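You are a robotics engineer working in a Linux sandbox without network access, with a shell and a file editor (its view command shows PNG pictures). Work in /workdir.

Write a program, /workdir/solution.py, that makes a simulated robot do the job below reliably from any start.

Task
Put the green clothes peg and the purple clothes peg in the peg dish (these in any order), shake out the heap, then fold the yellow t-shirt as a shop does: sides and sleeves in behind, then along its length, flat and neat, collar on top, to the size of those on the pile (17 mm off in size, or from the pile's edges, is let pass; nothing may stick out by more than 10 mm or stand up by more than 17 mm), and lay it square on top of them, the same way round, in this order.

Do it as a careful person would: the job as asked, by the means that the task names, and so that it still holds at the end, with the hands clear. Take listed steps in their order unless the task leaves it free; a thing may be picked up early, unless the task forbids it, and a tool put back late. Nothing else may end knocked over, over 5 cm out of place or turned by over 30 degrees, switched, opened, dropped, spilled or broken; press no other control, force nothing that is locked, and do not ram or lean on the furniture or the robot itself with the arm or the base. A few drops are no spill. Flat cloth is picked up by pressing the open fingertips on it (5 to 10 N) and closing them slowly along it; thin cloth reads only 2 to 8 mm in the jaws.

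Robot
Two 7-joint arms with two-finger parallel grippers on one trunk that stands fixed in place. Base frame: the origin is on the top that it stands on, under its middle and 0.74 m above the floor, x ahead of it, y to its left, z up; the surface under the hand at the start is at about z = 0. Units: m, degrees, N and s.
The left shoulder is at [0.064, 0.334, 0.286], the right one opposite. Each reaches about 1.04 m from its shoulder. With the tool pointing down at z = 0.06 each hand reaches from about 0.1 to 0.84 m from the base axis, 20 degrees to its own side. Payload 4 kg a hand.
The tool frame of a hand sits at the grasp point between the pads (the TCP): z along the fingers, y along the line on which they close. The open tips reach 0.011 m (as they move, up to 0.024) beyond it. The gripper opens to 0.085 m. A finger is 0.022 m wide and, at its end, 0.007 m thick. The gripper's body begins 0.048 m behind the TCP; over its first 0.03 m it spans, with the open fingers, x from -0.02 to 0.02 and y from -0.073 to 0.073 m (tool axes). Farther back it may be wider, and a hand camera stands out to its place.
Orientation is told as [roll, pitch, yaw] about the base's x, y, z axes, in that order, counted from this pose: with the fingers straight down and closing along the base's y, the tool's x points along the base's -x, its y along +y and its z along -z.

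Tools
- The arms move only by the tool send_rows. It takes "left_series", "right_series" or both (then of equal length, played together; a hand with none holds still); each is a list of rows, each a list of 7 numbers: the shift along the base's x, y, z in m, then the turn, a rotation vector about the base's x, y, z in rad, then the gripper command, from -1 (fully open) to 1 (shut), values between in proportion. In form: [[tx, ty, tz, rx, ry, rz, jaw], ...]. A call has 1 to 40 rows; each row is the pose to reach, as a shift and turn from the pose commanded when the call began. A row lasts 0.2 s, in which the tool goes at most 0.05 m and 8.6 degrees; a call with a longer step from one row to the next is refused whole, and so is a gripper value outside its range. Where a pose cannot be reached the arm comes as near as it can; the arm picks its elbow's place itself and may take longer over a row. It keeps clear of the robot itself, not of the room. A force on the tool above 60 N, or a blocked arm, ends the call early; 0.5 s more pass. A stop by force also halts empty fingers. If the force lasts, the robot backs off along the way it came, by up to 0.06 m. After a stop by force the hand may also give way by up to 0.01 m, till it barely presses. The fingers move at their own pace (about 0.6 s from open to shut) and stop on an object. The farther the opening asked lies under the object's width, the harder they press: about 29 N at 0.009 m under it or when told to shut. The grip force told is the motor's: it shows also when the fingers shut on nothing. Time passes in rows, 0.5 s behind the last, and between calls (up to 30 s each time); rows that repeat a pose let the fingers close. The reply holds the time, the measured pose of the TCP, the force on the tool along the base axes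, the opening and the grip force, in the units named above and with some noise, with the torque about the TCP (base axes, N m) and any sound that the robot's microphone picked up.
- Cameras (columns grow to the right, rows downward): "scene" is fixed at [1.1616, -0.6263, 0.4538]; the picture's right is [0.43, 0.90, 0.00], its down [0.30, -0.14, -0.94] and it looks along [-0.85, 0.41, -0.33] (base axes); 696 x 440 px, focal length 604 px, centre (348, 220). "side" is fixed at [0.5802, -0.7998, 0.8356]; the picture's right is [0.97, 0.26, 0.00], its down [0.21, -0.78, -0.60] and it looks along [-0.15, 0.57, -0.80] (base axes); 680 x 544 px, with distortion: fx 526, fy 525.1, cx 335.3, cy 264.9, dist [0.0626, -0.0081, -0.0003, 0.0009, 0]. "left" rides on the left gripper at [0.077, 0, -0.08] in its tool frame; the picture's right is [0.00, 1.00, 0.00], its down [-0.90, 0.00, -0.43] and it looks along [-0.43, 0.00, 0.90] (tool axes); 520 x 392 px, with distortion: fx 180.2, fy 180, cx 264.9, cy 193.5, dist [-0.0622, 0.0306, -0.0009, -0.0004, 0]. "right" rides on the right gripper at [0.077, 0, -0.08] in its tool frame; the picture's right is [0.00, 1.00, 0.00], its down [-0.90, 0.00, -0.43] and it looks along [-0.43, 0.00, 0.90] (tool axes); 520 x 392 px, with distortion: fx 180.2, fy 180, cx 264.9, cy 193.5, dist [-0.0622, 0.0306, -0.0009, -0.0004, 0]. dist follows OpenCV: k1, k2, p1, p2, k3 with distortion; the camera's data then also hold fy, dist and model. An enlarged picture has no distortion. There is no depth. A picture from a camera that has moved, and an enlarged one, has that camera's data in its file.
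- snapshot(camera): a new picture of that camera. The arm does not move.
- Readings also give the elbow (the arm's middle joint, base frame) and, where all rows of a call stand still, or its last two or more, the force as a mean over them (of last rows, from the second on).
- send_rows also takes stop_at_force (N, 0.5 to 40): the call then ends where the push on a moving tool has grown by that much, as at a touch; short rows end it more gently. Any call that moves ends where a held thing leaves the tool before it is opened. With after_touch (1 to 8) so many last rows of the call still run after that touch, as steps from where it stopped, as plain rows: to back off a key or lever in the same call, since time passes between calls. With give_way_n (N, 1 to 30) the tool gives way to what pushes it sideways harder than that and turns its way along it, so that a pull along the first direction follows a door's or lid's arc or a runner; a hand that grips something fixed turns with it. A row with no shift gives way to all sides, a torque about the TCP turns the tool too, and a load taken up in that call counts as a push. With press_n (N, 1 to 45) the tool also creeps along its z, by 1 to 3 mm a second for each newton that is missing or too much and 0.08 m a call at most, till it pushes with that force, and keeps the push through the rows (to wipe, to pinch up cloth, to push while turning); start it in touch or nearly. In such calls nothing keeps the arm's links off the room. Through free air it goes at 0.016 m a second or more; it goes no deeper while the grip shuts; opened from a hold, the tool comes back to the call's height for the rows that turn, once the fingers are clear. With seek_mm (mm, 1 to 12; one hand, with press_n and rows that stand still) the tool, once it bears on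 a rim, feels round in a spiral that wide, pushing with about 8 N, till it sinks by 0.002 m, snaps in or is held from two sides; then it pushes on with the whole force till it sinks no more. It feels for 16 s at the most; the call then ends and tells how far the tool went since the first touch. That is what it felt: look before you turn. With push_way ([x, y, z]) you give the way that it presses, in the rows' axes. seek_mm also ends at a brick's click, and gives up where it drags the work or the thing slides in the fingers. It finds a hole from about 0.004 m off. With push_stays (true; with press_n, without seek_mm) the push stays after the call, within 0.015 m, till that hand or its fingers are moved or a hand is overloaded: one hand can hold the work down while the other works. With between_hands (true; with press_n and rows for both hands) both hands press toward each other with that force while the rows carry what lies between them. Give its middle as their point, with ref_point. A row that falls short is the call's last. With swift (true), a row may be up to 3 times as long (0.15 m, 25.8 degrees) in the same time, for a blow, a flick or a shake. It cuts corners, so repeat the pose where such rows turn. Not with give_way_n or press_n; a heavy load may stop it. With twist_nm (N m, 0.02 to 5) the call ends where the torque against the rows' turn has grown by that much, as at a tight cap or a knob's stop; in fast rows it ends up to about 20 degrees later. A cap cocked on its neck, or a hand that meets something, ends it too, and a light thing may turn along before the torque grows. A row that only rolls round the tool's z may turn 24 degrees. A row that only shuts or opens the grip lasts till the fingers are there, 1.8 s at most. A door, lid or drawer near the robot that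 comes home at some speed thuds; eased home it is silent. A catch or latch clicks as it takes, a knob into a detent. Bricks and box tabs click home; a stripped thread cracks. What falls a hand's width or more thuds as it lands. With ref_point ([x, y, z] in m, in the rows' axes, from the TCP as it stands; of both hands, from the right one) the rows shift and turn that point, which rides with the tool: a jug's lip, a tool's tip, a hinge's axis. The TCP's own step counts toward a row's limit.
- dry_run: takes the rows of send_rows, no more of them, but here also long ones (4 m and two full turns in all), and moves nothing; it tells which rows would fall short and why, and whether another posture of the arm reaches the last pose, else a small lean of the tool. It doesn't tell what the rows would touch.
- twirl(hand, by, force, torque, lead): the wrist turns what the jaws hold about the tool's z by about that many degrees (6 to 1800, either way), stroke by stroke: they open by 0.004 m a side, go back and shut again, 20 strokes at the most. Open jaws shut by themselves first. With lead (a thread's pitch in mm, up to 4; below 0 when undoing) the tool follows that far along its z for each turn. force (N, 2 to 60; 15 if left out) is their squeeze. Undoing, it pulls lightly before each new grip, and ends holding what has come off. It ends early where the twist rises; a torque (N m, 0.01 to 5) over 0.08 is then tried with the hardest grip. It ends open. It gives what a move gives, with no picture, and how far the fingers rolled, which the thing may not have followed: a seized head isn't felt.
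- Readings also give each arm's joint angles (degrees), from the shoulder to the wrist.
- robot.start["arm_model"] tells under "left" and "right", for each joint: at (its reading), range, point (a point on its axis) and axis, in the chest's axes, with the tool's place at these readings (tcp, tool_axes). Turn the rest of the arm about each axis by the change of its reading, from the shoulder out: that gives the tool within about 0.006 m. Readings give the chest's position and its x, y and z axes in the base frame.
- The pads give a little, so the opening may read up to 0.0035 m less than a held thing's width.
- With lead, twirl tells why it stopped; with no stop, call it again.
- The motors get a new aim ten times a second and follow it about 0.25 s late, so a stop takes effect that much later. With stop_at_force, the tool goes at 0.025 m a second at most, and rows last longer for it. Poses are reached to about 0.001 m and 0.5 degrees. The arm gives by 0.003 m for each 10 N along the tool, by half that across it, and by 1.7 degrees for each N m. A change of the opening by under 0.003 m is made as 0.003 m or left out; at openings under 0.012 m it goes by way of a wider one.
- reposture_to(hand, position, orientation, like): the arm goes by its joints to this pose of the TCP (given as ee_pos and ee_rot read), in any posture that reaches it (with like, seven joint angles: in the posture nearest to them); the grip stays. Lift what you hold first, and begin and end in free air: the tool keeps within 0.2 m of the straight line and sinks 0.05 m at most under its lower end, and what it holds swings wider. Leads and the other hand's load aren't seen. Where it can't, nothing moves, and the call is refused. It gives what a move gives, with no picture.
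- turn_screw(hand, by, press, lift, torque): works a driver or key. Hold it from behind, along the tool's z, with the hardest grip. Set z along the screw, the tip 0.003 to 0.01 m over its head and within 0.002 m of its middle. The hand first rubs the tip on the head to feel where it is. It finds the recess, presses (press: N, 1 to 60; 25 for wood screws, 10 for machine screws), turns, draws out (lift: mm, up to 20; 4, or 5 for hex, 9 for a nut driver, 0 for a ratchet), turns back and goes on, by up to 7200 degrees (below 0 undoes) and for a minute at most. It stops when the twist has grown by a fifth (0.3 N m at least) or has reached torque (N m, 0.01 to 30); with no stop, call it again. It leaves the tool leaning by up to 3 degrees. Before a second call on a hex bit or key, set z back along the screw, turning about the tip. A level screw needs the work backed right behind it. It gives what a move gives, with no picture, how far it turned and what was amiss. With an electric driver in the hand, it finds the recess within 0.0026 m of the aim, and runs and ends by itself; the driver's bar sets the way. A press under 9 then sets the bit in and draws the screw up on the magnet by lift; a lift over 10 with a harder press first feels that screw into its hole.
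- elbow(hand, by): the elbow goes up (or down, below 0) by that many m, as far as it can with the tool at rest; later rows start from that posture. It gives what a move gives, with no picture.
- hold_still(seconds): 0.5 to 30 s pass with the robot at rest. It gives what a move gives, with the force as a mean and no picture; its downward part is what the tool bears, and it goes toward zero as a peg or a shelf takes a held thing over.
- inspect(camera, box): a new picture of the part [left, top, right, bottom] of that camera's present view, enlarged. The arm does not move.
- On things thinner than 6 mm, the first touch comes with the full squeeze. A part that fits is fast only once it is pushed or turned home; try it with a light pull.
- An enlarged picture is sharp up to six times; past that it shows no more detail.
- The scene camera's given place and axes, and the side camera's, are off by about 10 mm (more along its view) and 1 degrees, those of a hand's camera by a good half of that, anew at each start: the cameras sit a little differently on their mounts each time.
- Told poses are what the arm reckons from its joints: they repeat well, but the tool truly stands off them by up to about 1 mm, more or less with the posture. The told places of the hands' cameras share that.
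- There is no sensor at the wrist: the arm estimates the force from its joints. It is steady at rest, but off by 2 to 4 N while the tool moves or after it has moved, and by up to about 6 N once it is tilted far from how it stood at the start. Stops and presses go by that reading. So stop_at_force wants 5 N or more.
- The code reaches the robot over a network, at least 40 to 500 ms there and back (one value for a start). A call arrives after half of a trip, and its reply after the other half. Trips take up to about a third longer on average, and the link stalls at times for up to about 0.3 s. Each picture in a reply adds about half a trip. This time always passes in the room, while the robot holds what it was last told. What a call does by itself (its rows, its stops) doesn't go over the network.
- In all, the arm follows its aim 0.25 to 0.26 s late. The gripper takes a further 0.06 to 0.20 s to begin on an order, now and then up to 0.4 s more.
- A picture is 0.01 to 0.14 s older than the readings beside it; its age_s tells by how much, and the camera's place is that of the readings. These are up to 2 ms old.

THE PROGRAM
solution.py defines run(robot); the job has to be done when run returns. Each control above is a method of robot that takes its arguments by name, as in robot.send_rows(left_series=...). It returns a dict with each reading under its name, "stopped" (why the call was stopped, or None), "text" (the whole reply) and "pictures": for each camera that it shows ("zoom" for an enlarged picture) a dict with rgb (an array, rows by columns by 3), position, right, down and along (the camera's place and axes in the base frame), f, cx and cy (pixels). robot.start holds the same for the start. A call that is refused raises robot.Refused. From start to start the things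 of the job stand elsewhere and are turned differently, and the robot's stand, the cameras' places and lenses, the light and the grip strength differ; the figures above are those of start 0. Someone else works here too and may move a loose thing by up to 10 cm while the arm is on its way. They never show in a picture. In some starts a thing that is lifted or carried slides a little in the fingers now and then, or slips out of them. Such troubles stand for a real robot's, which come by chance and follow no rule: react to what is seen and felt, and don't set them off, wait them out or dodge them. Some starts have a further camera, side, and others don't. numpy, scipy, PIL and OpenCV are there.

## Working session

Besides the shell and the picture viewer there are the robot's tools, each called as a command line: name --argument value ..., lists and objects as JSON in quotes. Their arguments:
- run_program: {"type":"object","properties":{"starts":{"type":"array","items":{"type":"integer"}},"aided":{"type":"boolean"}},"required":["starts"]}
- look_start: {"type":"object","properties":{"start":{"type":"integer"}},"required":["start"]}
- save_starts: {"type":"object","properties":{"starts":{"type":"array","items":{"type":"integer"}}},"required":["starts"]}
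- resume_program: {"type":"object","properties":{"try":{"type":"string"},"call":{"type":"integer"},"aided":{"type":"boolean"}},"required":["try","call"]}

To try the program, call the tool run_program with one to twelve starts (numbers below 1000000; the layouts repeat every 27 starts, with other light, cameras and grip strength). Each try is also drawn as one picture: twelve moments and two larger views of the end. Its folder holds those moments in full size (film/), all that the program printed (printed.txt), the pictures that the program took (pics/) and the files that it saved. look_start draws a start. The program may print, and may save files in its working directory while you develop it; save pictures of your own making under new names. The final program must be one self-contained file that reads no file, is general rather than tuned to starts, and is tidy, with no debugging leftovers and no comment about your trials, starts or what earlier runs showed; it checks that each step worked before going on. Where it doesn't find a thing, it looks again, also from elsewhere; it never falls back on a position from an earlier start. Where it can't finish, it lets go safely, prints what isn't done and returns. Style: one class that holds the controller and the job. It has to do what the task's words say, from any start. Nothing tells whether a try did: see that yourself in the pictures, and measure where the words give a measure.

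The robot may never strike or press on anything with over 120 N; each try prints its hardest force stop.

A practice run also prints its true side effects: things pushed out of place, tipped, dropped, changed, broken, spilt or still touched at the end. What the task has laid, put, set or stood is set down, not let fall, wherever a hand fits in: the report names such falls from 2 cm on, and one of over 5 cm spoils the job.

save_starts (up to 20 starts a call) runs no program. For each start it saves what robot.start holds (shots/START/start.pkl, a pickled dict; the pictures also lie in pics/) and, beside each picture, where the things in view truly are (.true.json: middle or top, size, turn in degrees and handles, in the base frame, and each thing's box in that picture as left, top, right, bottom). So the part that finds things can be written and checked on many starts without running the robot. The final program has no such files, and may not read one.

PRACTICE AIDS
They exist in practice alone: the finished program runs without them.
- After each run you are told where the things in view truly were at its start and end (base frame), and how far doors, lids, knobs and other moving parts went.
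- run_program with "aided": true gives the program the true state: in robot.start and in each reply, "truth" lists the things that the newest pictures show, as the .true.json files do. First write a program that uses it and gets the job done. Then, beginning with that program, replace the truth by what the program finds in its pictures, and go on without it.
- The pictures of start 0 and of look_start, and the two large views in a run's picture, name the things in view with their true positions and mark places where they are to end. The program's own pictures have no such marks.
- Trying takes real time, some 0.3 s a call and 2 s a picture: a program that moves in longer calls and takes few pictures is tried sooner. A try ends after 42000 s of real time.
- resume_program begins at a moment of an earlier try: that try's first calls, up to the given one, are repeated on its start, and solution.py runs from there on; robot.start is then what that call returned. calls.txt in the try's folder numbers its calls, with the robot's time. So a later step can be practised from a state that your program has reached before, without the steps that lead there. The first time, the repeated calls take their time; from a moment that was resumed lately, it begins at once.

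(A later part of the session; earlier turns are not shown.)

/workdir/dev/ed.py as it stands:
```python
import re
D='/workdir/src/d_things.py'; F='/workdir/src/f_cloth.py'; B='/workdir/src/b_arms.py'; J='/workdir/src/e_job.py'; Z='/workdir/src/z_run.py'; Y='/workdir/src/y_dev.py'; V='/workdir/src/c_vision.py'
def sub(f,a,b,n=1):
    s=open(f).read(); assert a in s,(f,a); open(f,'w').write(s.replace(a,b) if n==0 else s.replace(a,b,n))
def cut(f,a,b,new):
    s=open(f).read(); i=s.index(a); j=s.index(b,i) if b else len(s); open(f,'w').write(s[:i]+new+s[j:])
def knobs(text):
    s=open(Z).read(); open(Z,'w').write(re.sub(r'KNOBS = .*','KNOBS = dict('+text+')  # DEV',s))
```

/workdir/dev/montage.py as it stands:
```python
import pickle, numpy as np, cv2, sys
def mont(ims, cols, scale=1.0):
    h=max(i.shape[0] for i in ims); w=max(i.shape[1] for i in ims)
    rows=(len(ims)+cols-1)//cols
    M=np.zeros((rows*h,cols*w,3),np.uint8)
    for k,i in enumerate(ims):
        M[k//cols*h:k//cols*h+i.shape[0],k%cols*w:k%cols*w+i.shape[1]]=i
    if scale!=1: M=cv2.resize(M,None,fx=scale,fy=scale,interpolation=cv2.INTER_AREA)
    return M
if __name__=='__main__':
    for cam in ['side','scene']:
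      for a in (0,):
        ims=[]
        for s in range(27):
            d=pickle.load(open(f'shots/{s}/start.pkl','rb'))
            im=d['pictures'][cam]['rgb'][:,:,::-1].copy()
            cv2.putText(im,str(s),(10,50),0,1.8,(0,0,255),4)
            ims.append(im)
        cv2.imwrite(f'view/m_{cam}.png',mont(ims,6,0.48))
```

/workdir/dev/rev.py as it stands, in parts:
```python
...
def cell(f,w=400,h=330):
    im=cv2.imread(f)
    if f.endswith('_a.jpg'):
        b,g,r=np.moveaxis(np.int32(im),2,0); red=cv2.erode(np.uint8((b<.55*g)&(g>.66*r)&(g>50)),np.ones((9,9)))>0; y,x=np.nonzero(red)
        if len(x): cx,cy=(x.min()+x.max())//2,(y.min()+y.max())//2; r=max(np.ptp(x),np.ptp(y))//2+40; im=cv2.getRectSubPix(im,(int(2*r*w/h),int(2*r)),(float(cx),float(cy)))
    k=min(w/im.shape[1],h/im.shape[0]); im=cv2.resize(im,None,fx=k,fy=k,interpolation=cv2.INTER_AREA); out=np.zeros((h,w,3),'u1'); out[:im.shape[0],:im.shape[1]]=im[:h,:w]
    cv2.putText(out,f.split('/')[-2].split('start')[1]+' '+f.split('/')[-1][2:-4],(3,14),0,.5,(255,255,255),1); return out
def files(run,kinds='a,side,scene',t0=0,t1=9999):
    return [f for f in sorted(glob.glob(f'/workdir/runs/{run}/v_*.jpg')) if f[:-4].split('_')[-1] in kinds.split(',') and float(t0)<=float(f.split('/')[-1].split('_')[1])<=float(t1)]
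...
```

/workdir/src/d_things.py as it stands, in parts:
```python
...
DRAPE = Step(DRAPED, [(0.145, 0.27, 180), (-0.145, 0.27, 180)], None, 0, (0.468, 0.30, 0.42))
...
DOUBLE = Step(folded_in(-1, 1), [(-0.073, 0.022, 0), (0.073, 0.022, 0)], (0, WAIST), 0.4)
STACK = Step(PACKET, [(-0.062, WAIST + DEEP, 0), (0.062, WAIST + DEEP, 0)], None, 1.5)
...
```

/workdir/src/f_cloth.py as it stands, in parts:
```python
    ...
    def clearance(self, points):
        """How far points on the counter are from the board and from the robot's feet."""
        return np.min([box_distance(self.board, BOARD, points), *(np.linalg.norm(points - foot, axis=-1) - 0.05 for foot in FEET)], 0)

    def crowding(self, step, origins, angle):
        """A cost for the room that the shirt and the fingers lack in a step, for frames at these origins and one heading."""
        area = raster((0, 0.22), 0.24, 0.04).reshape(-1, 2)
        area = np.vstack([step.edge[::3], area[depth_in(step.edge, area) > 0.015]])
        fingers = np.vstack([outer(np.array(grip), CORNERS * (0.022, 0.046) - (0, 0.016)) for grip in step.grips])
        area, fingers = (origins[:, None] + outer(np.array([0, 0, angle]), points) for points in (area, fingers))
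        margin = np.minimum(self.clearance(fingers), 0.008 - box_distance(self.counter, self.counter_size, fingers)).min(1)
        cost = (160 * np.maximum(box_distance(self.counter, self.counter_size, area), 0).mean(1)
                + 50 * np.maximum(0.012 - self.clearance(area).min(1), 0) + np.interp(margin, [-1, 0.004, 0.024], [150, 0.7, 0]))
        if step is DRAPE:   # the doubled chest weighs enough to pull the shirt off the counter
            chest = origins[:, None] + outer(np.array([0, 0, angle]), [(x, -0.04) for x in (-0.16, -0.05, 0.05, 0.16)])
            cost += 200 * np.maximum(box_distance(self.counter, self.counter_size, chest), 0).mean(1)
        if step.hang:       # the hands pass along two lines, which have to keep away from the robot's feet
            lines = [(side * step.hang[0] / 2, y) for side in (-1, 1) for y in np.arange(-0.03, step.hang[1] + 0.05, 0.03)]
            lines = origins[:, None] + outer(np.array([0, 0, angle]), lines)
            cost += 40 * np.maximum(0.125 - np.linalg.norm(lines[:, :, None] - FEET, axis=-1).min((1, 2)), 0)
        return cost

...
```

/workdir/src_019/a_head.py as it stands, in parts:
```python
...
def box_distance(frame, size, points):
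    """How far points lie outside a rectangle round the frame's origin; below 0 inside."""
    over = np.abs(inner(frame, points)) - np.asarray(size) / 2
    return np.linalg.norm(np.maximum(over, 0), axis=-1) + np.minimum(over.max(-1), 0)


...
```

View /workdir/view/cat.png

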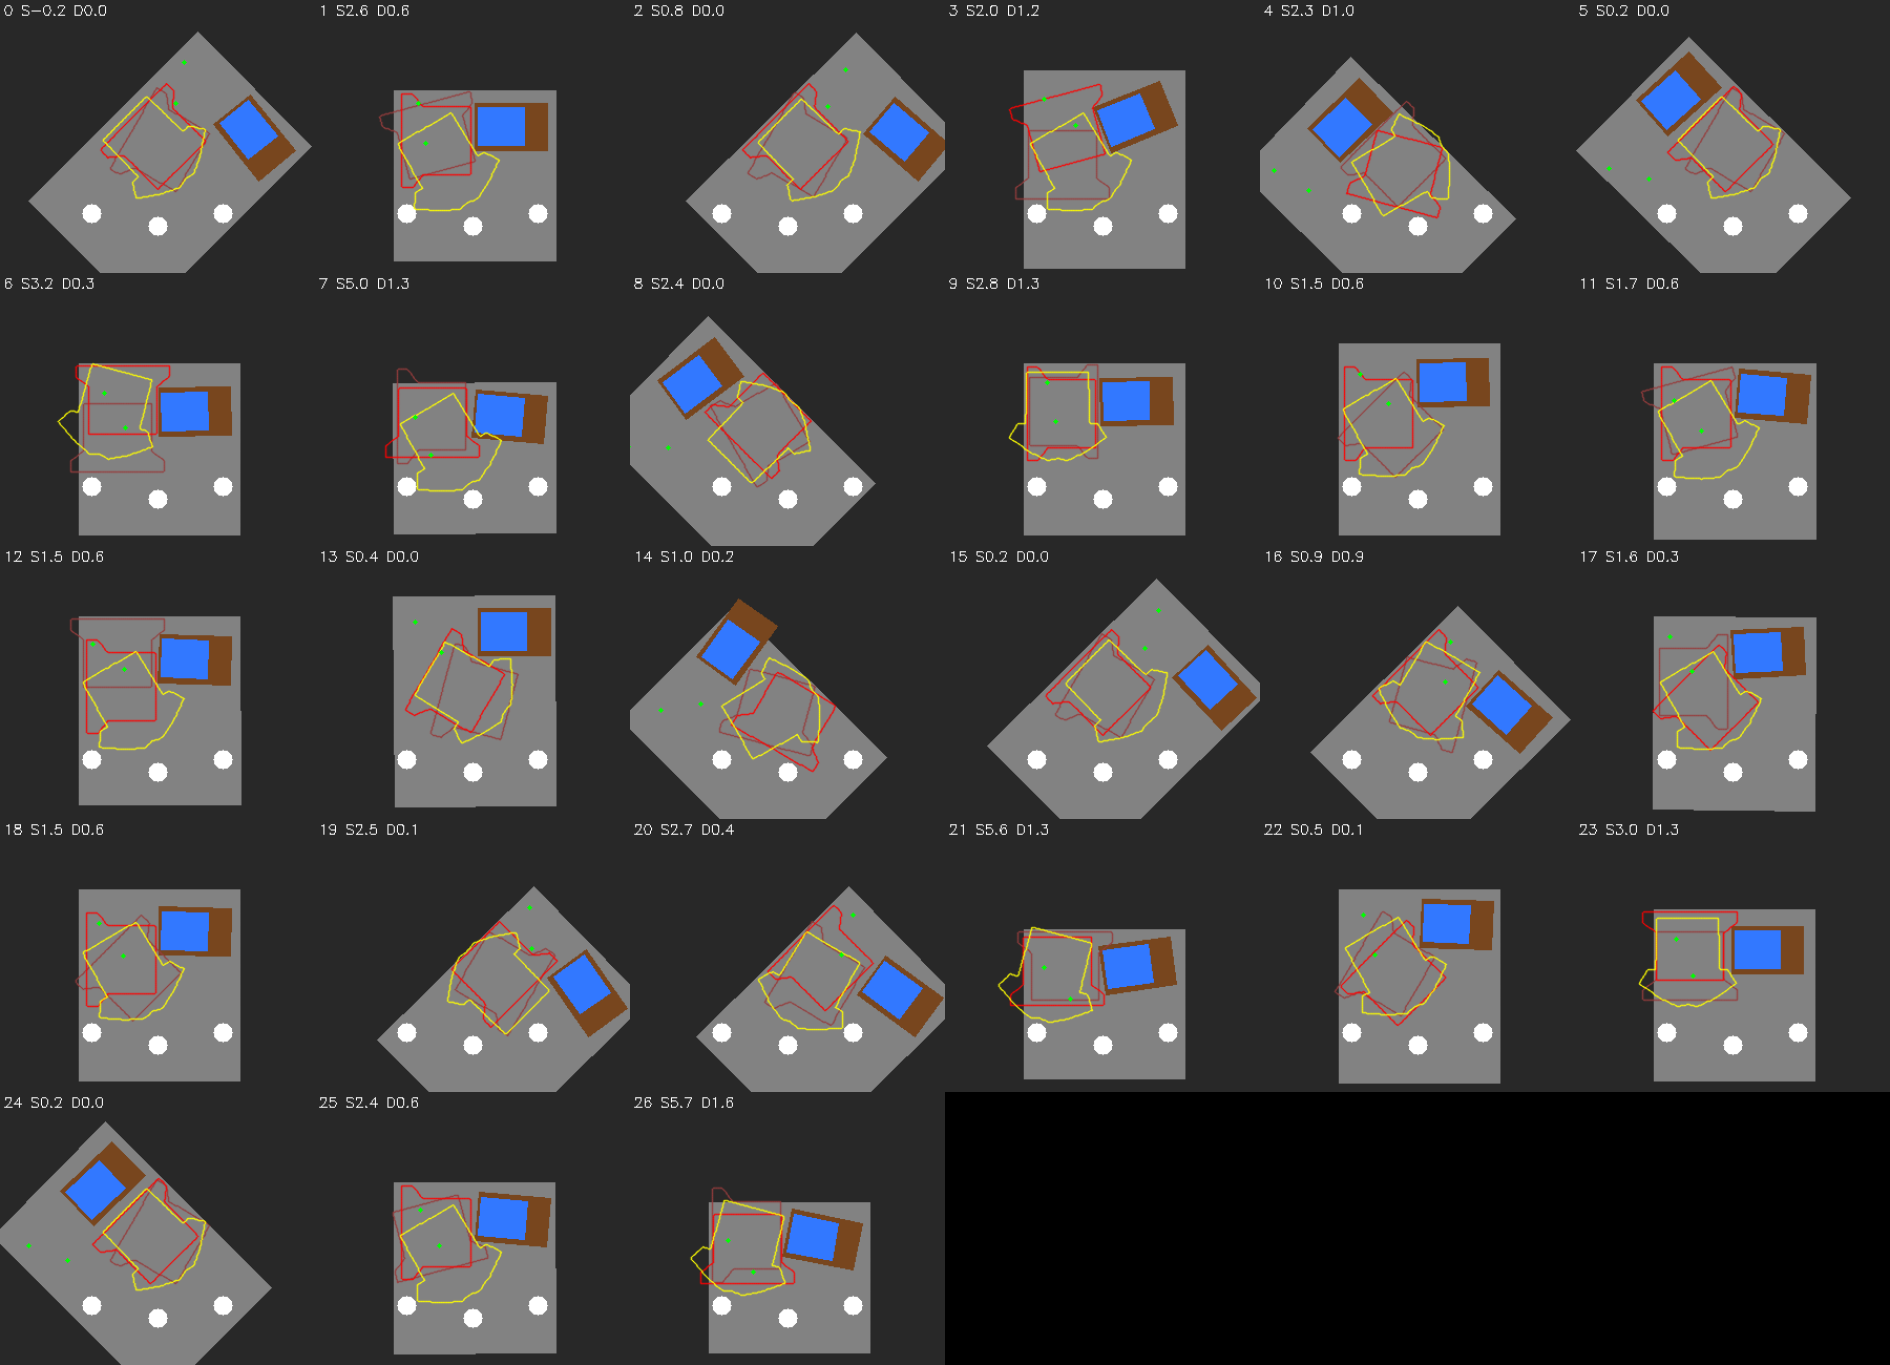

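```bash
cd /workdir/dev; (OMP_NUM_THREADS=1 python3 mock.py 26 21 7 6 23 9 3 1 > /tmp/mock.txt 2>&1; cp ../view/cat.png ../view/mock.png) & sleep 1; W=170 ./lg 016_start48 017_start53 018_start53 | grep -v -E 'edge|elbow' | cut -c1-200; python3 - <<'E'
import sys; sys.path.insert(0,'/workdir/dev')
from rev import *
fs=files('016_start48','a')[:8]+files('017_start53','a')[:6]+files('018_start53','a')[:10]
cv2.imwrite('/workdir/view/r.png',mont([cell(f,300,260) for f in fs],6,1))
E
```

```text
== 016_start48
[551s t=157.8] shirt [ 0.3864 0.2143 139.2083] body [0.0369 0.1158 0.2519] sleeves 0.25186058781804804 hem False up False [(2.83, 0.26, 0.209, 105, 119, 0.052), (2.91, 0.
[555s t=157.8] lay 1.2593769959394823 [([ 0.3812, 0.2841, -141.926 ]), ([ 0.2317, 0.1618, 38.074 ])] [0.1407 0.2125 0. ]
[922s t=188.1] span 0.48
[1540s t=204.9] shirt [ 0.4155 0.2211 186.6563] body [0.0035 0.1249 0.1322] sleeves 0.13215330259063396 hem True up True [(0.44, 0.312, 0.307, 109, 95, 0.089), (2.34, 0.3
[1550s t=204.9] lay 6.408581935969856 [([ 0.3734, 0.3586, 186.628 ]), ([ 0.4034, 0.0801, 184.9795])] [ 0.199 0.1836 15. ]
[2091s t=240.2] span 0.29799999999999993
[2435s t=264.9] shirt [ 0.1601 0.1819 13.6298] body [0.0022 0.0064 0.015 ] sleeves 0.0149801808017693 hem True up False [(0.68, 0.296, 0.292, 115, 90, 0.128), (3.16, 0.33
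[2436s t=264.9] effort 0.8862570242577551 [0.9477]
[2436s t=264.9] side 1.0 0.087
[2436s t=264.9] fold 0.03863689066533386 [([ 0.2087, 0.0502, 103.6298]), ([ 0.5169, 0.0427, 103.6298])]
[2730s t=295.5] follow [ 0.1601 0.1807 13.468 ] [0.0012 0.0057 0.0142] [[-147, -155, -158, -160, -155, -141], [91, 85, 86, 89, 87, 89]]
[2730s t=295.5] effort 14.293650879138639 [12.6065]
[2739s t=295.5] slide 2.254533195721739 [ 0.1601 0.1807 13.468 ] [ 0.1087 0.0449 13.468 ]
[2970s t=324.1] follow [ 0.1104 0.0452 13.1191] [0.0017 0.0057 0.0132] [[-149, -157, -159, -162, -230, -232], [89, 87, 89, 90, 87, 89]]
[2970s t=324.1] effort 0.12825941557932596 [0.]
[2970s t=324.1] side -1.0 -0.08551407172190414
[2971s t=324.1] fold 0.16202594376180676 [([ 0.097 , 0.1728, -76.8809]), ([ 0.3729, 0.3347, -76.8809])]
[3225s t=351.2] follow [ 0.1082 0.0415 13.2583] [0.003 0.0074 0.0153] [[-84, -87, -87, -85, -84, -83], [85, 82, 85, 87, 85, 86]]
[3225s t=351.2] effort 2.131259296860389 [0.0237]
[3232s t=351.2] slide 1.834214533396995 [ 0.1082 0.0415 13.2583] [ 0.1389 0.0503 13.2583]
[3397s t=377.0] follow [ 0.1376 0.0504 13.0331] [0.0032 0.0072 0.0152] [[-84, -87, -87, -85, -84, -83], [88, 84, 86, 87, 84, 86]]
[3398s t=377.0] effort 1.3690076371835578 [0.]
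[3405s t=377.0] slide 1.5039299534687585 [ 0.1376 0.0504 13.0331] [ 0.1676 0.2758 -16.9669]
[3720s t=407.6] follow [ 0.1696 0.273 -16.2813] [0.0026 0.0082 0.0135] [[-86, -88, -88, -85, -85, -83], [87, 83, 89, 87, 87, 87]]
[3720s t=407.6] effort 0.2762369813279312 [0.0839]
[3720s t=407.6] strip -0.001760132777522066 0.4357280661844861 0.22772806618448613
[3721s t=407.6] fold 0.7397234051705025 [([ 0.2075, 0.338 , -16.2813]), ([ 0.1713, 0.1965, -16.2813])]
[4117s t=433.3] follow [ 0.1768 0.274 -16.7848] [0.0012 0.0034 0.0067] [[-92, -94, -94, -94, -92, -91], [92, 95, 96, 95, 93, 91]]
[4117s t=433.3] folded [-0.0945 0.2309] [0.0966 0.4441]
[4145s t=440.6] effort 0.630954340940552 [0.4537]
[4146s t=440.6] packet [ 0.1768 0.274 -16.7848] [0.1911 0.2132] 1.6897879345950737
[4789s t=476.2] placed [-0.0073 -0.0056 -0.0047 -0.0074] True [[-89, -86, -86, -86, -87, -87], [88, 88, 89, 88, 90, 92]] [-0.0895 -0.1106] [0.092 0.1071]
[5087s t=500.0] placed [-0.0054 -0.006 -0.0016 -0.0066] True [[-90, -89, -88, -91, -88, -87], [87, 88, 89, 89, 87, 89]] [-0.0911 -0.1137] [0.0897 0.1079]
[2305s t=250.6] release 5 l [0.126, 0.312, 0.084, -35.948, 39.846, 105.491, 0.024] F[0.1, 1.7, 2.5] g0.024 J[57, 47, -4, 140, 19, 35, -7] r [0.2, 0.037, 0.084, -5.742, 23.303, 283.842, 0.024] F[-1.4, 
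[2318s t=251.4] move 5 l [0.126, 0.312, 0.084, -35.948, 39.846, 105.491, 0.024] F[0.5, 2.0, 2.4] g0.024 J[57, 47, -4, 140, 19, 35, -7] r [0.2, 0.037, 0.084, -5.742, 23.303, 283.842, 0.024] F[-1.3, -0.
[2331s t=252.3] go 19 l [0.352, 0.289, 0.44, 3.784, -7.048, 118.232, 0.085] F[0.5, 2.0, 2.4] g0.024 J[57, 47, -4, 140, 19, 35, -7] r [0.4, -0.3, 0.34, 0.0, 0.0, 180.0, 0.085] F[-1.8, 1.4, -0.7] g0.024
[2353s t=253.6] go 3 l [0.129, 0.304, 0.14, -11.813, 40.415, 105.408, 0.085] F[4.7, -0.5, -2.6] g0.0848 J[57, 47, -4, 140, 19, 34, -7] r [0.202, 0.033, 0.14, -8.474, 22.96, 283.646, 0.085] F[-2.1, -0.
== 017_start53
[572s t=184.6] shirt [ 0.3868 0.2215 138.5895] body [0.0345 0.1103 0.2487] sleeves 0.24868658853519435 hem False up False [(2.74, 0.282, 0.229, 108, 98, 0.046), (3.1, 0.3
[576s t=184.6] lay 2.853137795259893 [([ 0.3821, 0.2908, -142.3553]), ([ 0.2321, 0.17 , 37.6447])] [ 0.5543 0.2755 -165. ]
[1067s t=227.6] span 0.48000000000000004
[1438s t=247.4] shirt [ 0.4851 0.0837 108.8028] body [0.0014 0.0115 0.0696] sleeves 0.09469580120379446 hem True up True [(0.47, 0.312, 0.308, 106, 98, 0.121), (1.82, 0.3
[1440s t=247.4] lay 6.082069626492444 [([ 0.573 , 0.1131, 78.3494]), ([ 0.3445, 0.0677, 108.7755])] [ 0.4302 0.229 -150. ]
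[1792s t=281.5] span 0.2531926120021327
[2108s t=298.3] shirt [ 0.1206 0.015 30.692 ] body [0.0274 0.0912 0.1099] sleeves 0.10985668028957872 hem True up False [(0.77, 0.312, 0.308, 97, 110, 0.047), (1.54, 0.30
[2110s t=298.3] lay 7.061291310585208 [([ 0.4056, 0.3247, -68.0265]), ([ 0.1659, 0.1915, -52.6621])] [ 0.4302 0.229 -150. ]
[2470s t=327.9] span 0.298
[2814s t=350.2] shirt [ 0.4501 0.2373 210.0352] body [0.0026 0.0064 0.0077] sleeves 0.034607546136541725 hem True up False [(0.42, 0.32, 0.317, 94, 97, 0.112), (2.15, 0.3
[2815s t=350.2] effort 5.565289513502407 [5.5607]
[2828s t=350.2] slide 3.9519494409882703 [ 0.4501 0.2373 210.0352] [ 0.5669 0.2377 180.0352]
[3121s t=393.7] follow [ 0.5632 0.237 180.0825] [0.0025 0.0072 0.0094] [[-158, -158, -157, -158, -226, -221], [163, 161, 160, 159, 159, 158]]
[3121s t=393.7] effort 0.47054842343145864 [0.4467]
[3121s t=393.7] side -1.0 -0.087
[3122s t=393.7] fold 0.2066850456613414 [([ 0.5457, 0.099 , 90.0825]), ([ 0.2409, 0.018 , 90.0825])]
[3642s t=427.1] follow [ 0.5681 0.2347 180.1982] [0.0013 0.0037 0.0063] [[-89, -90, -88, -88, -90, -88], [161, 160, 158, 158, 168, 165]]
[3642s t=427.1] effort 12.493217371145125 [9.529]
[3652s t=427.1] slide 3.0293349327991534 [ 0.5681 0.2347 180.1982] [ 0.5545 0.1328 180.1982]
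[3874s t=459.4] follow [ 0.5549 0.1345 180.0265] [0.0018 0.0048 0.0076] [[-89, -91, -89, -89, -90, -88], [163, 161, 159, 159, 233, 220]]
[3874s t=459.4] effort 1.4298302067852386 [0.1209]
[3885s t=459.4] slide 2.4812740383954974 [ 0.5549 0.1345 180.0265] None
[3885s t=459.4] side 1.0 0.0859725658806713
[3885s t=459.4] fold 0.7529840495021313 [([ 0.5382, 0.2777, 270.0265]), ([ 0.2467, 0.3539, 270.0265])]
[4405s t=500.5] follow [ 0.559 0.1348 180.0875] [0.0014 0.0026 0.006 ] [[-88, -90, -89, -90, -90, -87], [89, 89, 88, 87, 86, 88]]
[4406s t=500.5] effort 0.2569573693476448 [0.]
[4406s t=500.5] strip 0.000935333311632627 0.44073990010923336 0.22973990010923337
[4408s t=500.5] fold 0.9009678413175141 [([ 0.5376, 0.0618, 180.0875]), ([ 0.5382, 0.2078, 180.0875])]
[4896s t=537.0] follow [ 0.5487 0.1362 179.003 ] [0.0014 0.0036 0.0068] [[-95, -94, -93, -93, -93, -92], [92, 92, 93, 93, 93, 92]]
[4896s t=537.0] folded [-0.0959 0.2252] [0.0937 0.4507]
[4929s t=547.2] effort 0.8402723451189917 [0.]
[4930s t=547.2] packet [ 0.5487 0.1362 179.003 ] [0.1895 0.2255] 2.3452922433466483
[6282s t=611.7] placed [-0.0003 -0.0015 -0.0061 0.0015] True [[-82, -83, -89, -95, -99, -105], [93, 93, 93, 93, 92, 91]] [-0.1056 -0.1092] [0.0936 0.116 ]
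[1792s t=281.5] draw_out 2 l [-0.039, 0.13, 0.47, -1.099, -8.414, 127.556, 0.0] F[-0.6, -3.5, -2.0] g0.0024 J[48, -22, -29, 85, -17, 103, -30] r [0.11, -0.128, 0.47, -0.745, 5.954, 277.13, 0.0] F[-1.3
== 018_start53
```

View /workdir/view/r.png

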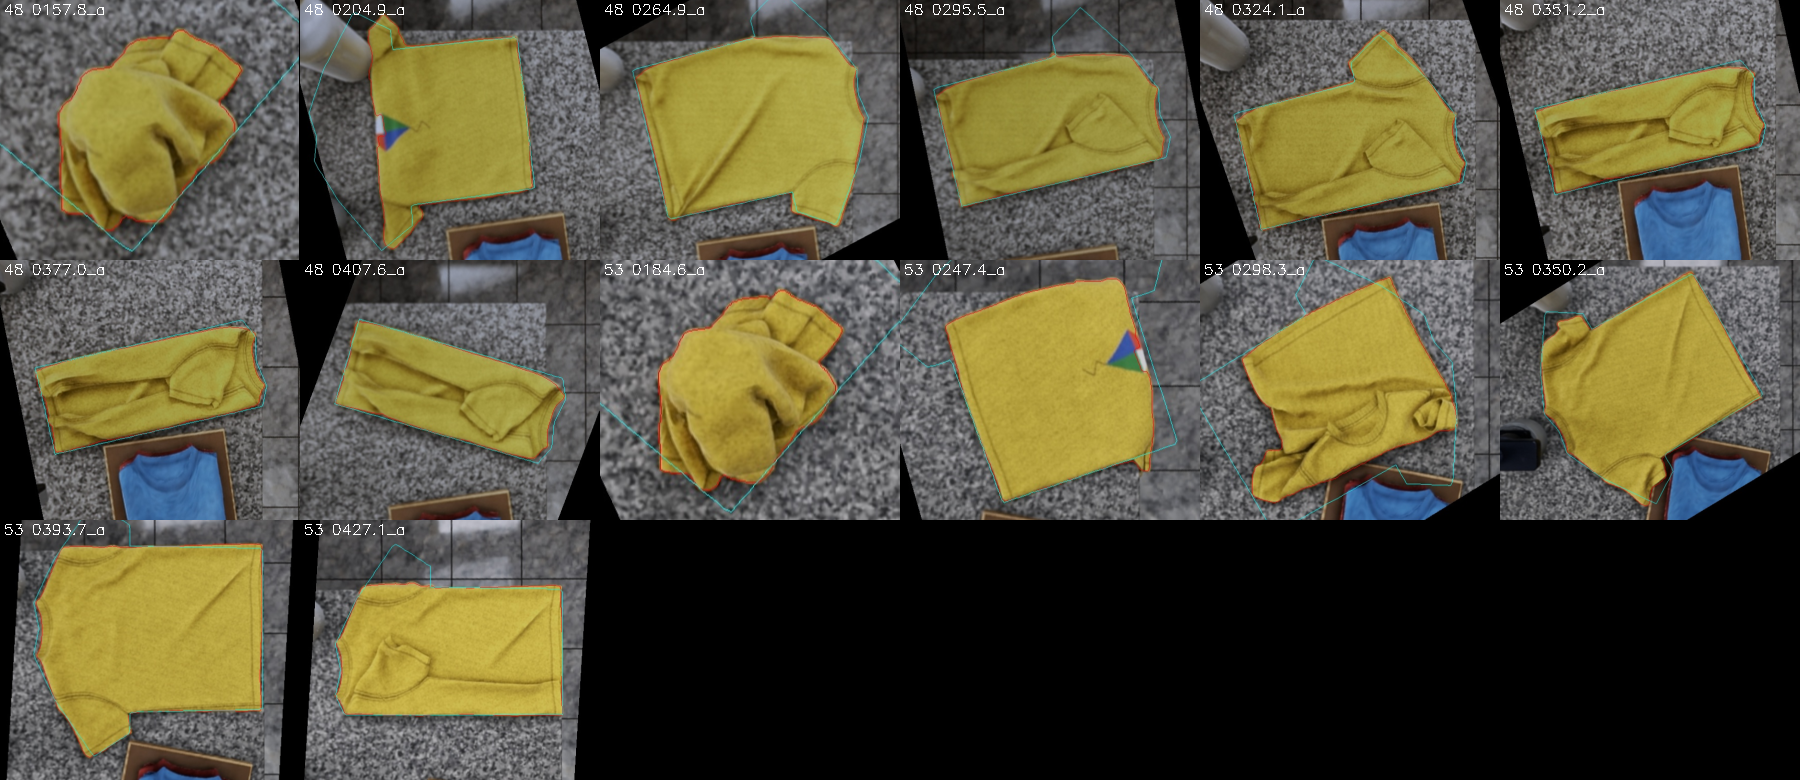

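```bash
sleep 420; cat /tmp/mock.txt; pgrep -f mock.py | wc -l
```

```text
21 90 ok 98s T175 S[(5.57, 165), (6.17, 30), (6.42, 15)] | lay 1.8 A0 | lay 7.5 A15 | e3.4 | SLIDE 6.1 none | fold 0.2 | e9.4 | SLIDE 1.9 122mm 0deg | e-0.1 | fold 0.0 | e5.7 | SLIDE 1.4 66mm 15deg | e0.2 | fold 0.8 | e0.6 | Z 2.1
26 90 ok 155s T181 S[(5.67, 165), (6.49, -150), (6.77, 30)] | lay 2.1 A0 | lay 7.9 A30 | e3.4 | SLIDE 4.3 58mm 0deg | e0.5 | fold 0.1 | e11.6 | SLIDE 3.5 117mm -30deg | e0.4 | fold 0.5 | e3.3 | SLIDE 2.3 57mm 30deg | e0.5 | fold 0.8 | e1.4 | SLIDE 1.2 none | Z 2.9
7 90 ok 109s T178 S[(4.98, -150), (5.5, 165), (5.85, 45)] | lay 1.8 A0 | lay 6.5 A-150 | e3.4 | SLIDE 3.5 143mm -30deg | e0.4 | fold 0.2 | e9.2 | SLIDE 3.0 95mm 0deg | e1.6 | SLIDE 2.5 none | fold 0.8 | e0.3 | fold 1.0 | e0.8 | Z 2.3
6 0 ok 95s T157 S[(3.23, 165), (3.27, -180), (3.56, 15)] | lay 0.8 A-180 | lay 3.7 A165 | e0.7 | fold 0.1 | e18.3 | SLIDE 1.5 130mm 15deg | e0.5 | fold 0.7 | e0.1 | fold 0.6 | e0.3 | Z 1.8
23 0 ok 106s T154 S[(3.05, -180), (3.9, 15), (3.94, 165)] | lay 1.8 A-180 | lay 5.0 A165 | e0.7 | fold 0.1 | e18.3 | SLIDE 1.7 115mm 30deg | e0.7 | fold 0.6 | e0.1 | fold 0.7 | e0.2 | Z 1.7
9 0 ok 98s T156 S[(2.79, -180), (4.01, 165), (4.01, 45)] | lay 2.0 A-90 | lay 4.8 A-150 | e0.8 | fold 0.1 | e12.0 | SLIDE 1.7 58mm 30deg | e0.6 | fold 0.6 | e0.3 | fold 0.8 | e0.2 | Z 1.6 | go!20/26 l34 r0 o0 | turn_over!1/4 l35 r0 o1
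3 180 ok 93s T150 S[(2.04, -150), (2.69, 45), (2.85, -180)] | lay 1.8 A-60 | lay 2.6 A-150 | e-0.0 | fold 0.1 | e6.3 | SLIDE 1.0 68mm 0deg | e0.2 | fold 0.3 | e0.0 | fold 0.6 | e0.6 | Z 2.0
3
```

```bash
sleep 45; tail -1 /tmp/mock.txt; pgrep -f mock.py | wc -l; ls -la /workdir/view/mock.png
```

```text
1 0 ok 101s T152 S[(2.61, -150), (2.66, -150), (2.74, -180)] | lay 1.3 A-90 | lay 3.1 A-150 | e0.5 | fold 0.1 | e8.3 | SLIDE 0.7 82mm 15deg | e0.1 | fold 0.1 | e0.1 | fold 0.7 | e0.1 | Z 1.6
0
-rw-r--r-- 1 agent agent 209322 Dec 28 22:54 /workdir/view/mock.png
```

View /workdir/view/mock.png

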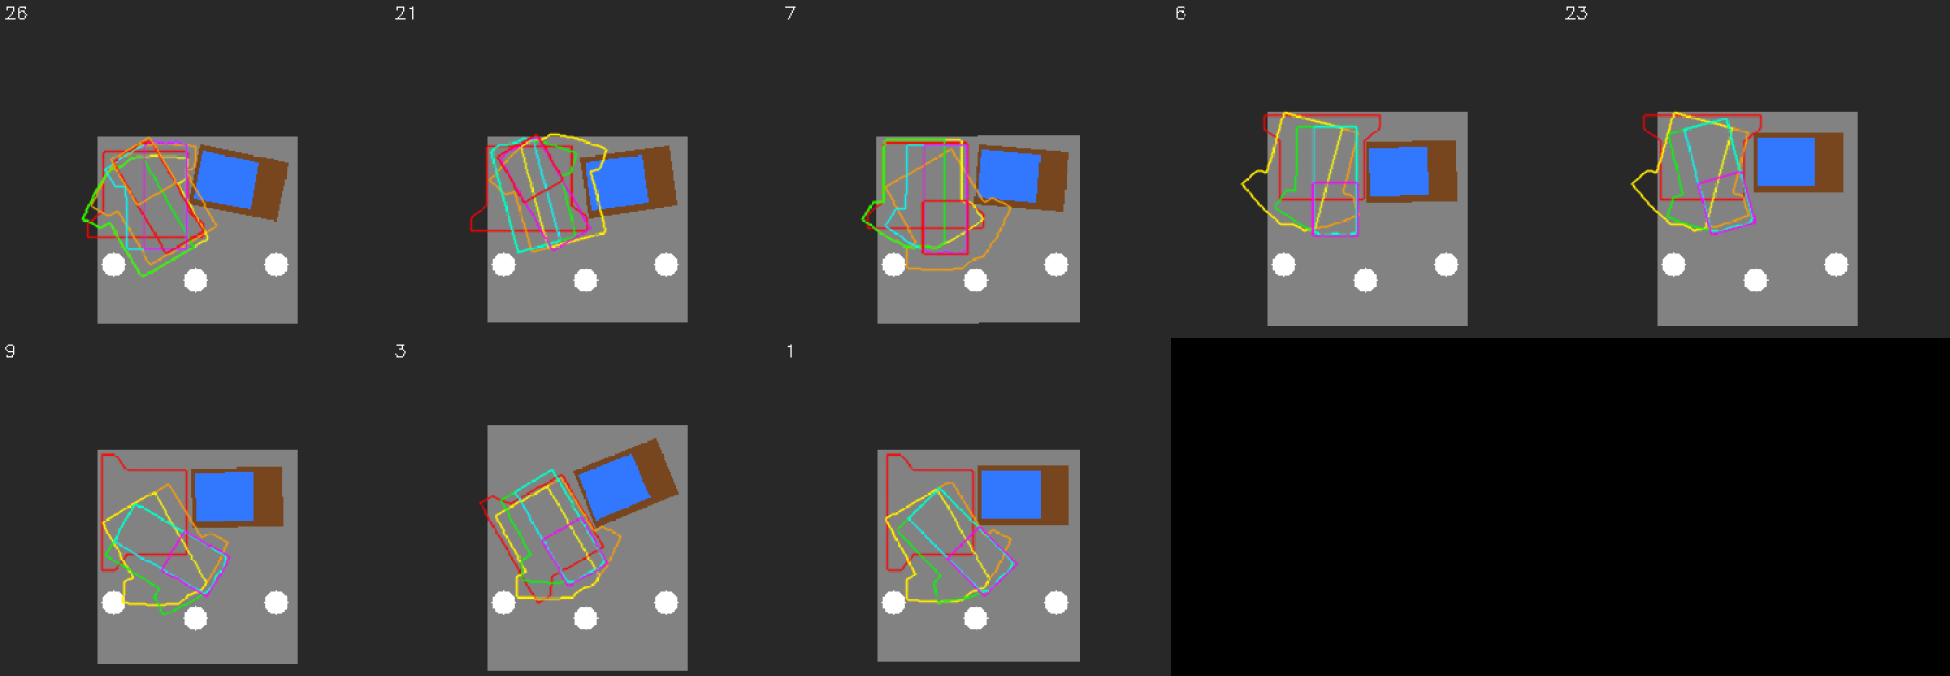

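```bash
cd /workdir/dev; cat > /tmp/e.py <<'E'
import sys; sys.path.insert(0,'/workdir/dev')
from ed import *
sub(F,'''        cost = (160 * np.maximum(box_distance(self.counter, self.counter_size, area), 0).mean(1)
                + 50 * np.maximum(0.012 - self.clearance(area).min(1), 0) + np.interp(margin, [-1, 0.004, 0.024], [150, 0.7, 0]))
''','''        cost = (160 * np.maximum(box_distance(self.counter, self.counter_size, area) - 0.012, 0).mean(1)
                + np.interp(self.clearance(area).min(1), [-0.2, -0.01, 0.012], [20, 1.1, 0])
                + np.interp(margin, [-1, 0.004, 0.024], [150, 0.7, 0]))
''')
E
python3 /tmp/e.py; OMP_NUM_THREADS=1 timeout 570 python3 mock.py 26 21 7 9 19 4
```

```text
26 90 ok 96s T178 S[(5.48, 165), (6.64, 30), (6.68, -150)] | lay 2.1 A0 | lay 8.2 A-150 | e3.9 | SLIDE 3.8 151mm -30deg | e0.5 | fold 0.2 | e13.9 | SLIDE 3.2 108mm 0deg | e1.7 | SLIDE 2.6 none | fold 0.7 | e0.3 | fold 0.9 | e0.8 | Z 2.3
21 90 ok 99s T185 S[(5.27, 165), (6.27, 30), (6.74, 90)] | lay 2.1 A0 | lay 8.2 A30 | draw_out!14/20 l18 r0 o0 | e4.0 | SLIDE 3.7 33mm 0deg | e0.3 | fold 0.1 | e13.6 | SLIDE 2.3 111mm -15deg | e0.1 | fold 0.2 | e1.3 | SLIDE 1.5 66mm -30deg | e0.3 | fold 0.8 | e0.4 | Z 1.7
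7 90 ok 73s T156 S[(4.98, 30), (5.33, 165), (5.45, -150)] | lay 0.8 A0 | lay 6.6 A30 | e0.4 | fold 0.1 | e8.3 | SLIDE 2.4 69mm 0deg | e0.3 | fold 0.1 | e0.8 | fold 1.3 | e0.8 | Z 2.3
9 0 ok 82s T156 S[(2.69, -180), (3.71, 165), (3.72, 45)] | lay 2.0 A-90 | lay 4.8 A-150 | e0.8 | fold 0.1 | e12.0 | SLIDE 1.7 58mm 30deg | e0.6 | fold 0.6 | e0.3 | fold 0.8 | e0.2 | Z 1.6 | go!20/26 l34 r0 o0 | turn_over!1/4 l35 r0 o1
4 45 ok 126s T179 S[(2.42, -60), (3.28, -120), (3.61, -105)] | lay 4.7 A-15 | fetch 0.4 | lay 1.9 A-15 | lay 3.1 A-60 | e0.6 | fold 0.4 | e2.0 | SLIDE 1.0 113mm 15deg | e0.3 | fold 0.6 | e0.1 | fold 0.7 | e-0.0 | Z 1.5
19 134 ok 235s T166 S[(2.67, 45), (2.67, 150), (3.25, -30)] | lay 1.0 A60 | lay 3.2 A150 | e0.0 | fold 0.1 | e6.0 | SLIDE 1.7 83mm -15deg | e-0.0 | fold 0.1 | e0.0 | fold 0.6 | e103.1 | SLIDE 1.2 58mm 60deg | e0.7 | Z 2.2
```

View /workdir/view/cat.png

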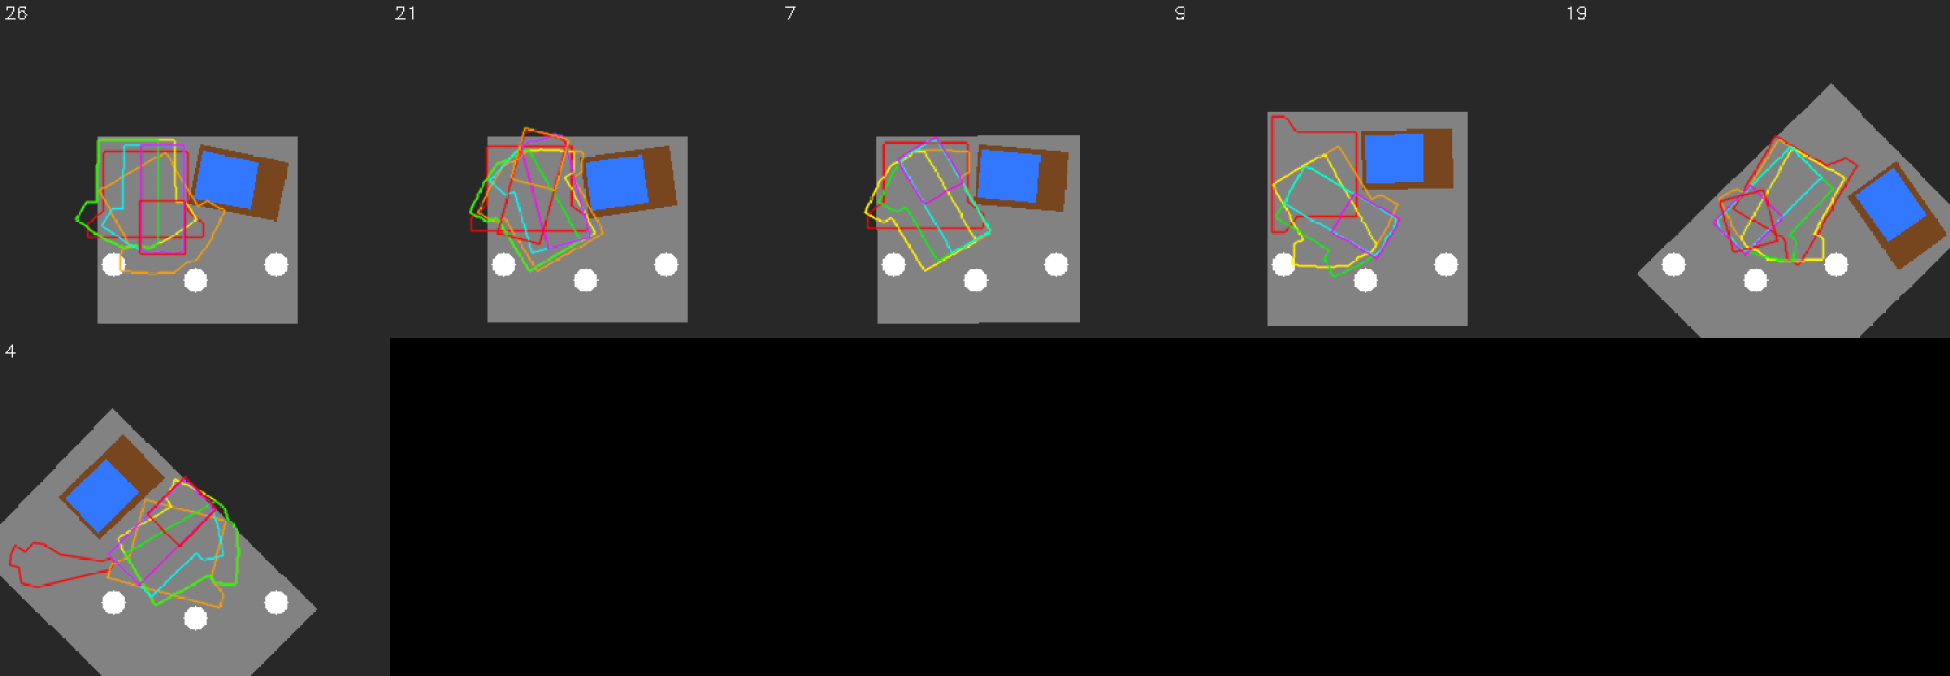

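```bash
cd /workdir/dev; cat > /tmp/e.py <<'E'
import sys; sys.path.insert(0,'/workdir/dev')
from ed import *
cut(F,'''        cost = (160 * np.maximum(box_distance(self.counter''','''        if step is DRAPE:   # the doubled''','''        cost = np.interp(self.clearance(area).min(1), [-0.2, -0.01, 0.012], [20, 1.1, 0]) + np.interp(margin, [-1, 0.004, 0.024], [150, 0.7, 0])
        over = np.maximum(box_distance(self.counter, self.counter_size, area), 0)
        cost += 50 * over.max(1) if step is DOUBLE or step is STACK else 160 * np.maximum(over - 0.012, 0).mean(1)
''')
E
python3 /tmp/e.py; OMP_NUM_THREADS=1 timeout 570 python3 mock.py 26 21 7 4 8 20
```

```text
21 90 ok 101s T165 S[(6.27, 30), (6.31, 165), (6.76, 90)] | lay 1.1 A0 | lay 8.2 A30 | draw_out!14/20 l18 r0 o0 | e4.0 | SLIDE 3.7 33mm 0deg | e0.3 | fold 0.1 | e13.6 | SLIDE 2.5 107mm -15deg | e0.3 | fold 0.4 | e1.5 | SLIDE 1.8 none | fold 1.4 | e0.5 | Z 2.0
26 90 ok 106s T178 S[(5.48, 165), (6.64, 30), (6.68, -150)] | lay 2.1 A0 | lay 8.2 A-150 | e3.9 | SLIDE 3.8 151mm -30deg | e0.5 | fold 0.2 | e13.9 | SLIDE 3.2 108mm 0deg | e1.7 | SLIDE 2.6 none | fold 0.7 | e0.3 | fold 0.9 | e0.8 | Z 2.3
7 90 ok 74s T156 S[(4.98, 30), (5.33, 165), (5.45, -150)] | lay 0.8 A0 | lay 6.6 A30 | e0.4 | fold 0.1 | e8.3 | SLIDE 2.4 69mm 0deg | e0.3 | fold 0.1 | e0.8 | fold 1.3 | e0.8 | Z 2.3
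4 45 ok 117s T185 S[(3.28, -120), (3.51, -60), (4.05, 15)] | lay 5.0 A-15 | fetch 0.4 | lay 2.1 A-15 | lay 4.1 A-120 | e1.5 | SLIDE 2.3 31mm -15deg | e0.3 | fold 0.2 | e9.3 | SLIDE 1.6 75mm 0deg | e0.3 | fold 0.1 | e0.6 | fold 1.0 | release!5/6 l36 r3 o7 | release!0/6 l36 r3 o7 | e0.5 | Z 1.9
8 45 ok 147s T168 S[(2.26, -45), (2.46, 45), (2.81, -150)] | lay 4.7 A-60 | fetch 0.2 | lay 1.3 A-45 | lay 2.9 A-45 | e0.3 | fold 0.5 | e0.4 | fold 0.6 | e0.2 | fold 0.7 | e1.4 | SLIDE 1.2 none | Z 2.7
20 134 ok 181s T170 S[(2.71, 150), (3.06, -135), (3.37, 120)] | lay 0.8 A-135 | lay 3.8 A120 | e0.7 | fold 0.2 | e13.8 | SLIDE 1.9 103mm 30deg | e-0.1 | fold 0.0 | e0.1 | fold 0.7 | release!4/5 l11 r12 o1 | release!0/5 l11 r12 o1 | e103.0 | SLIDE 1.3 93mm 90deg | e0.5 | Z 2.0
```

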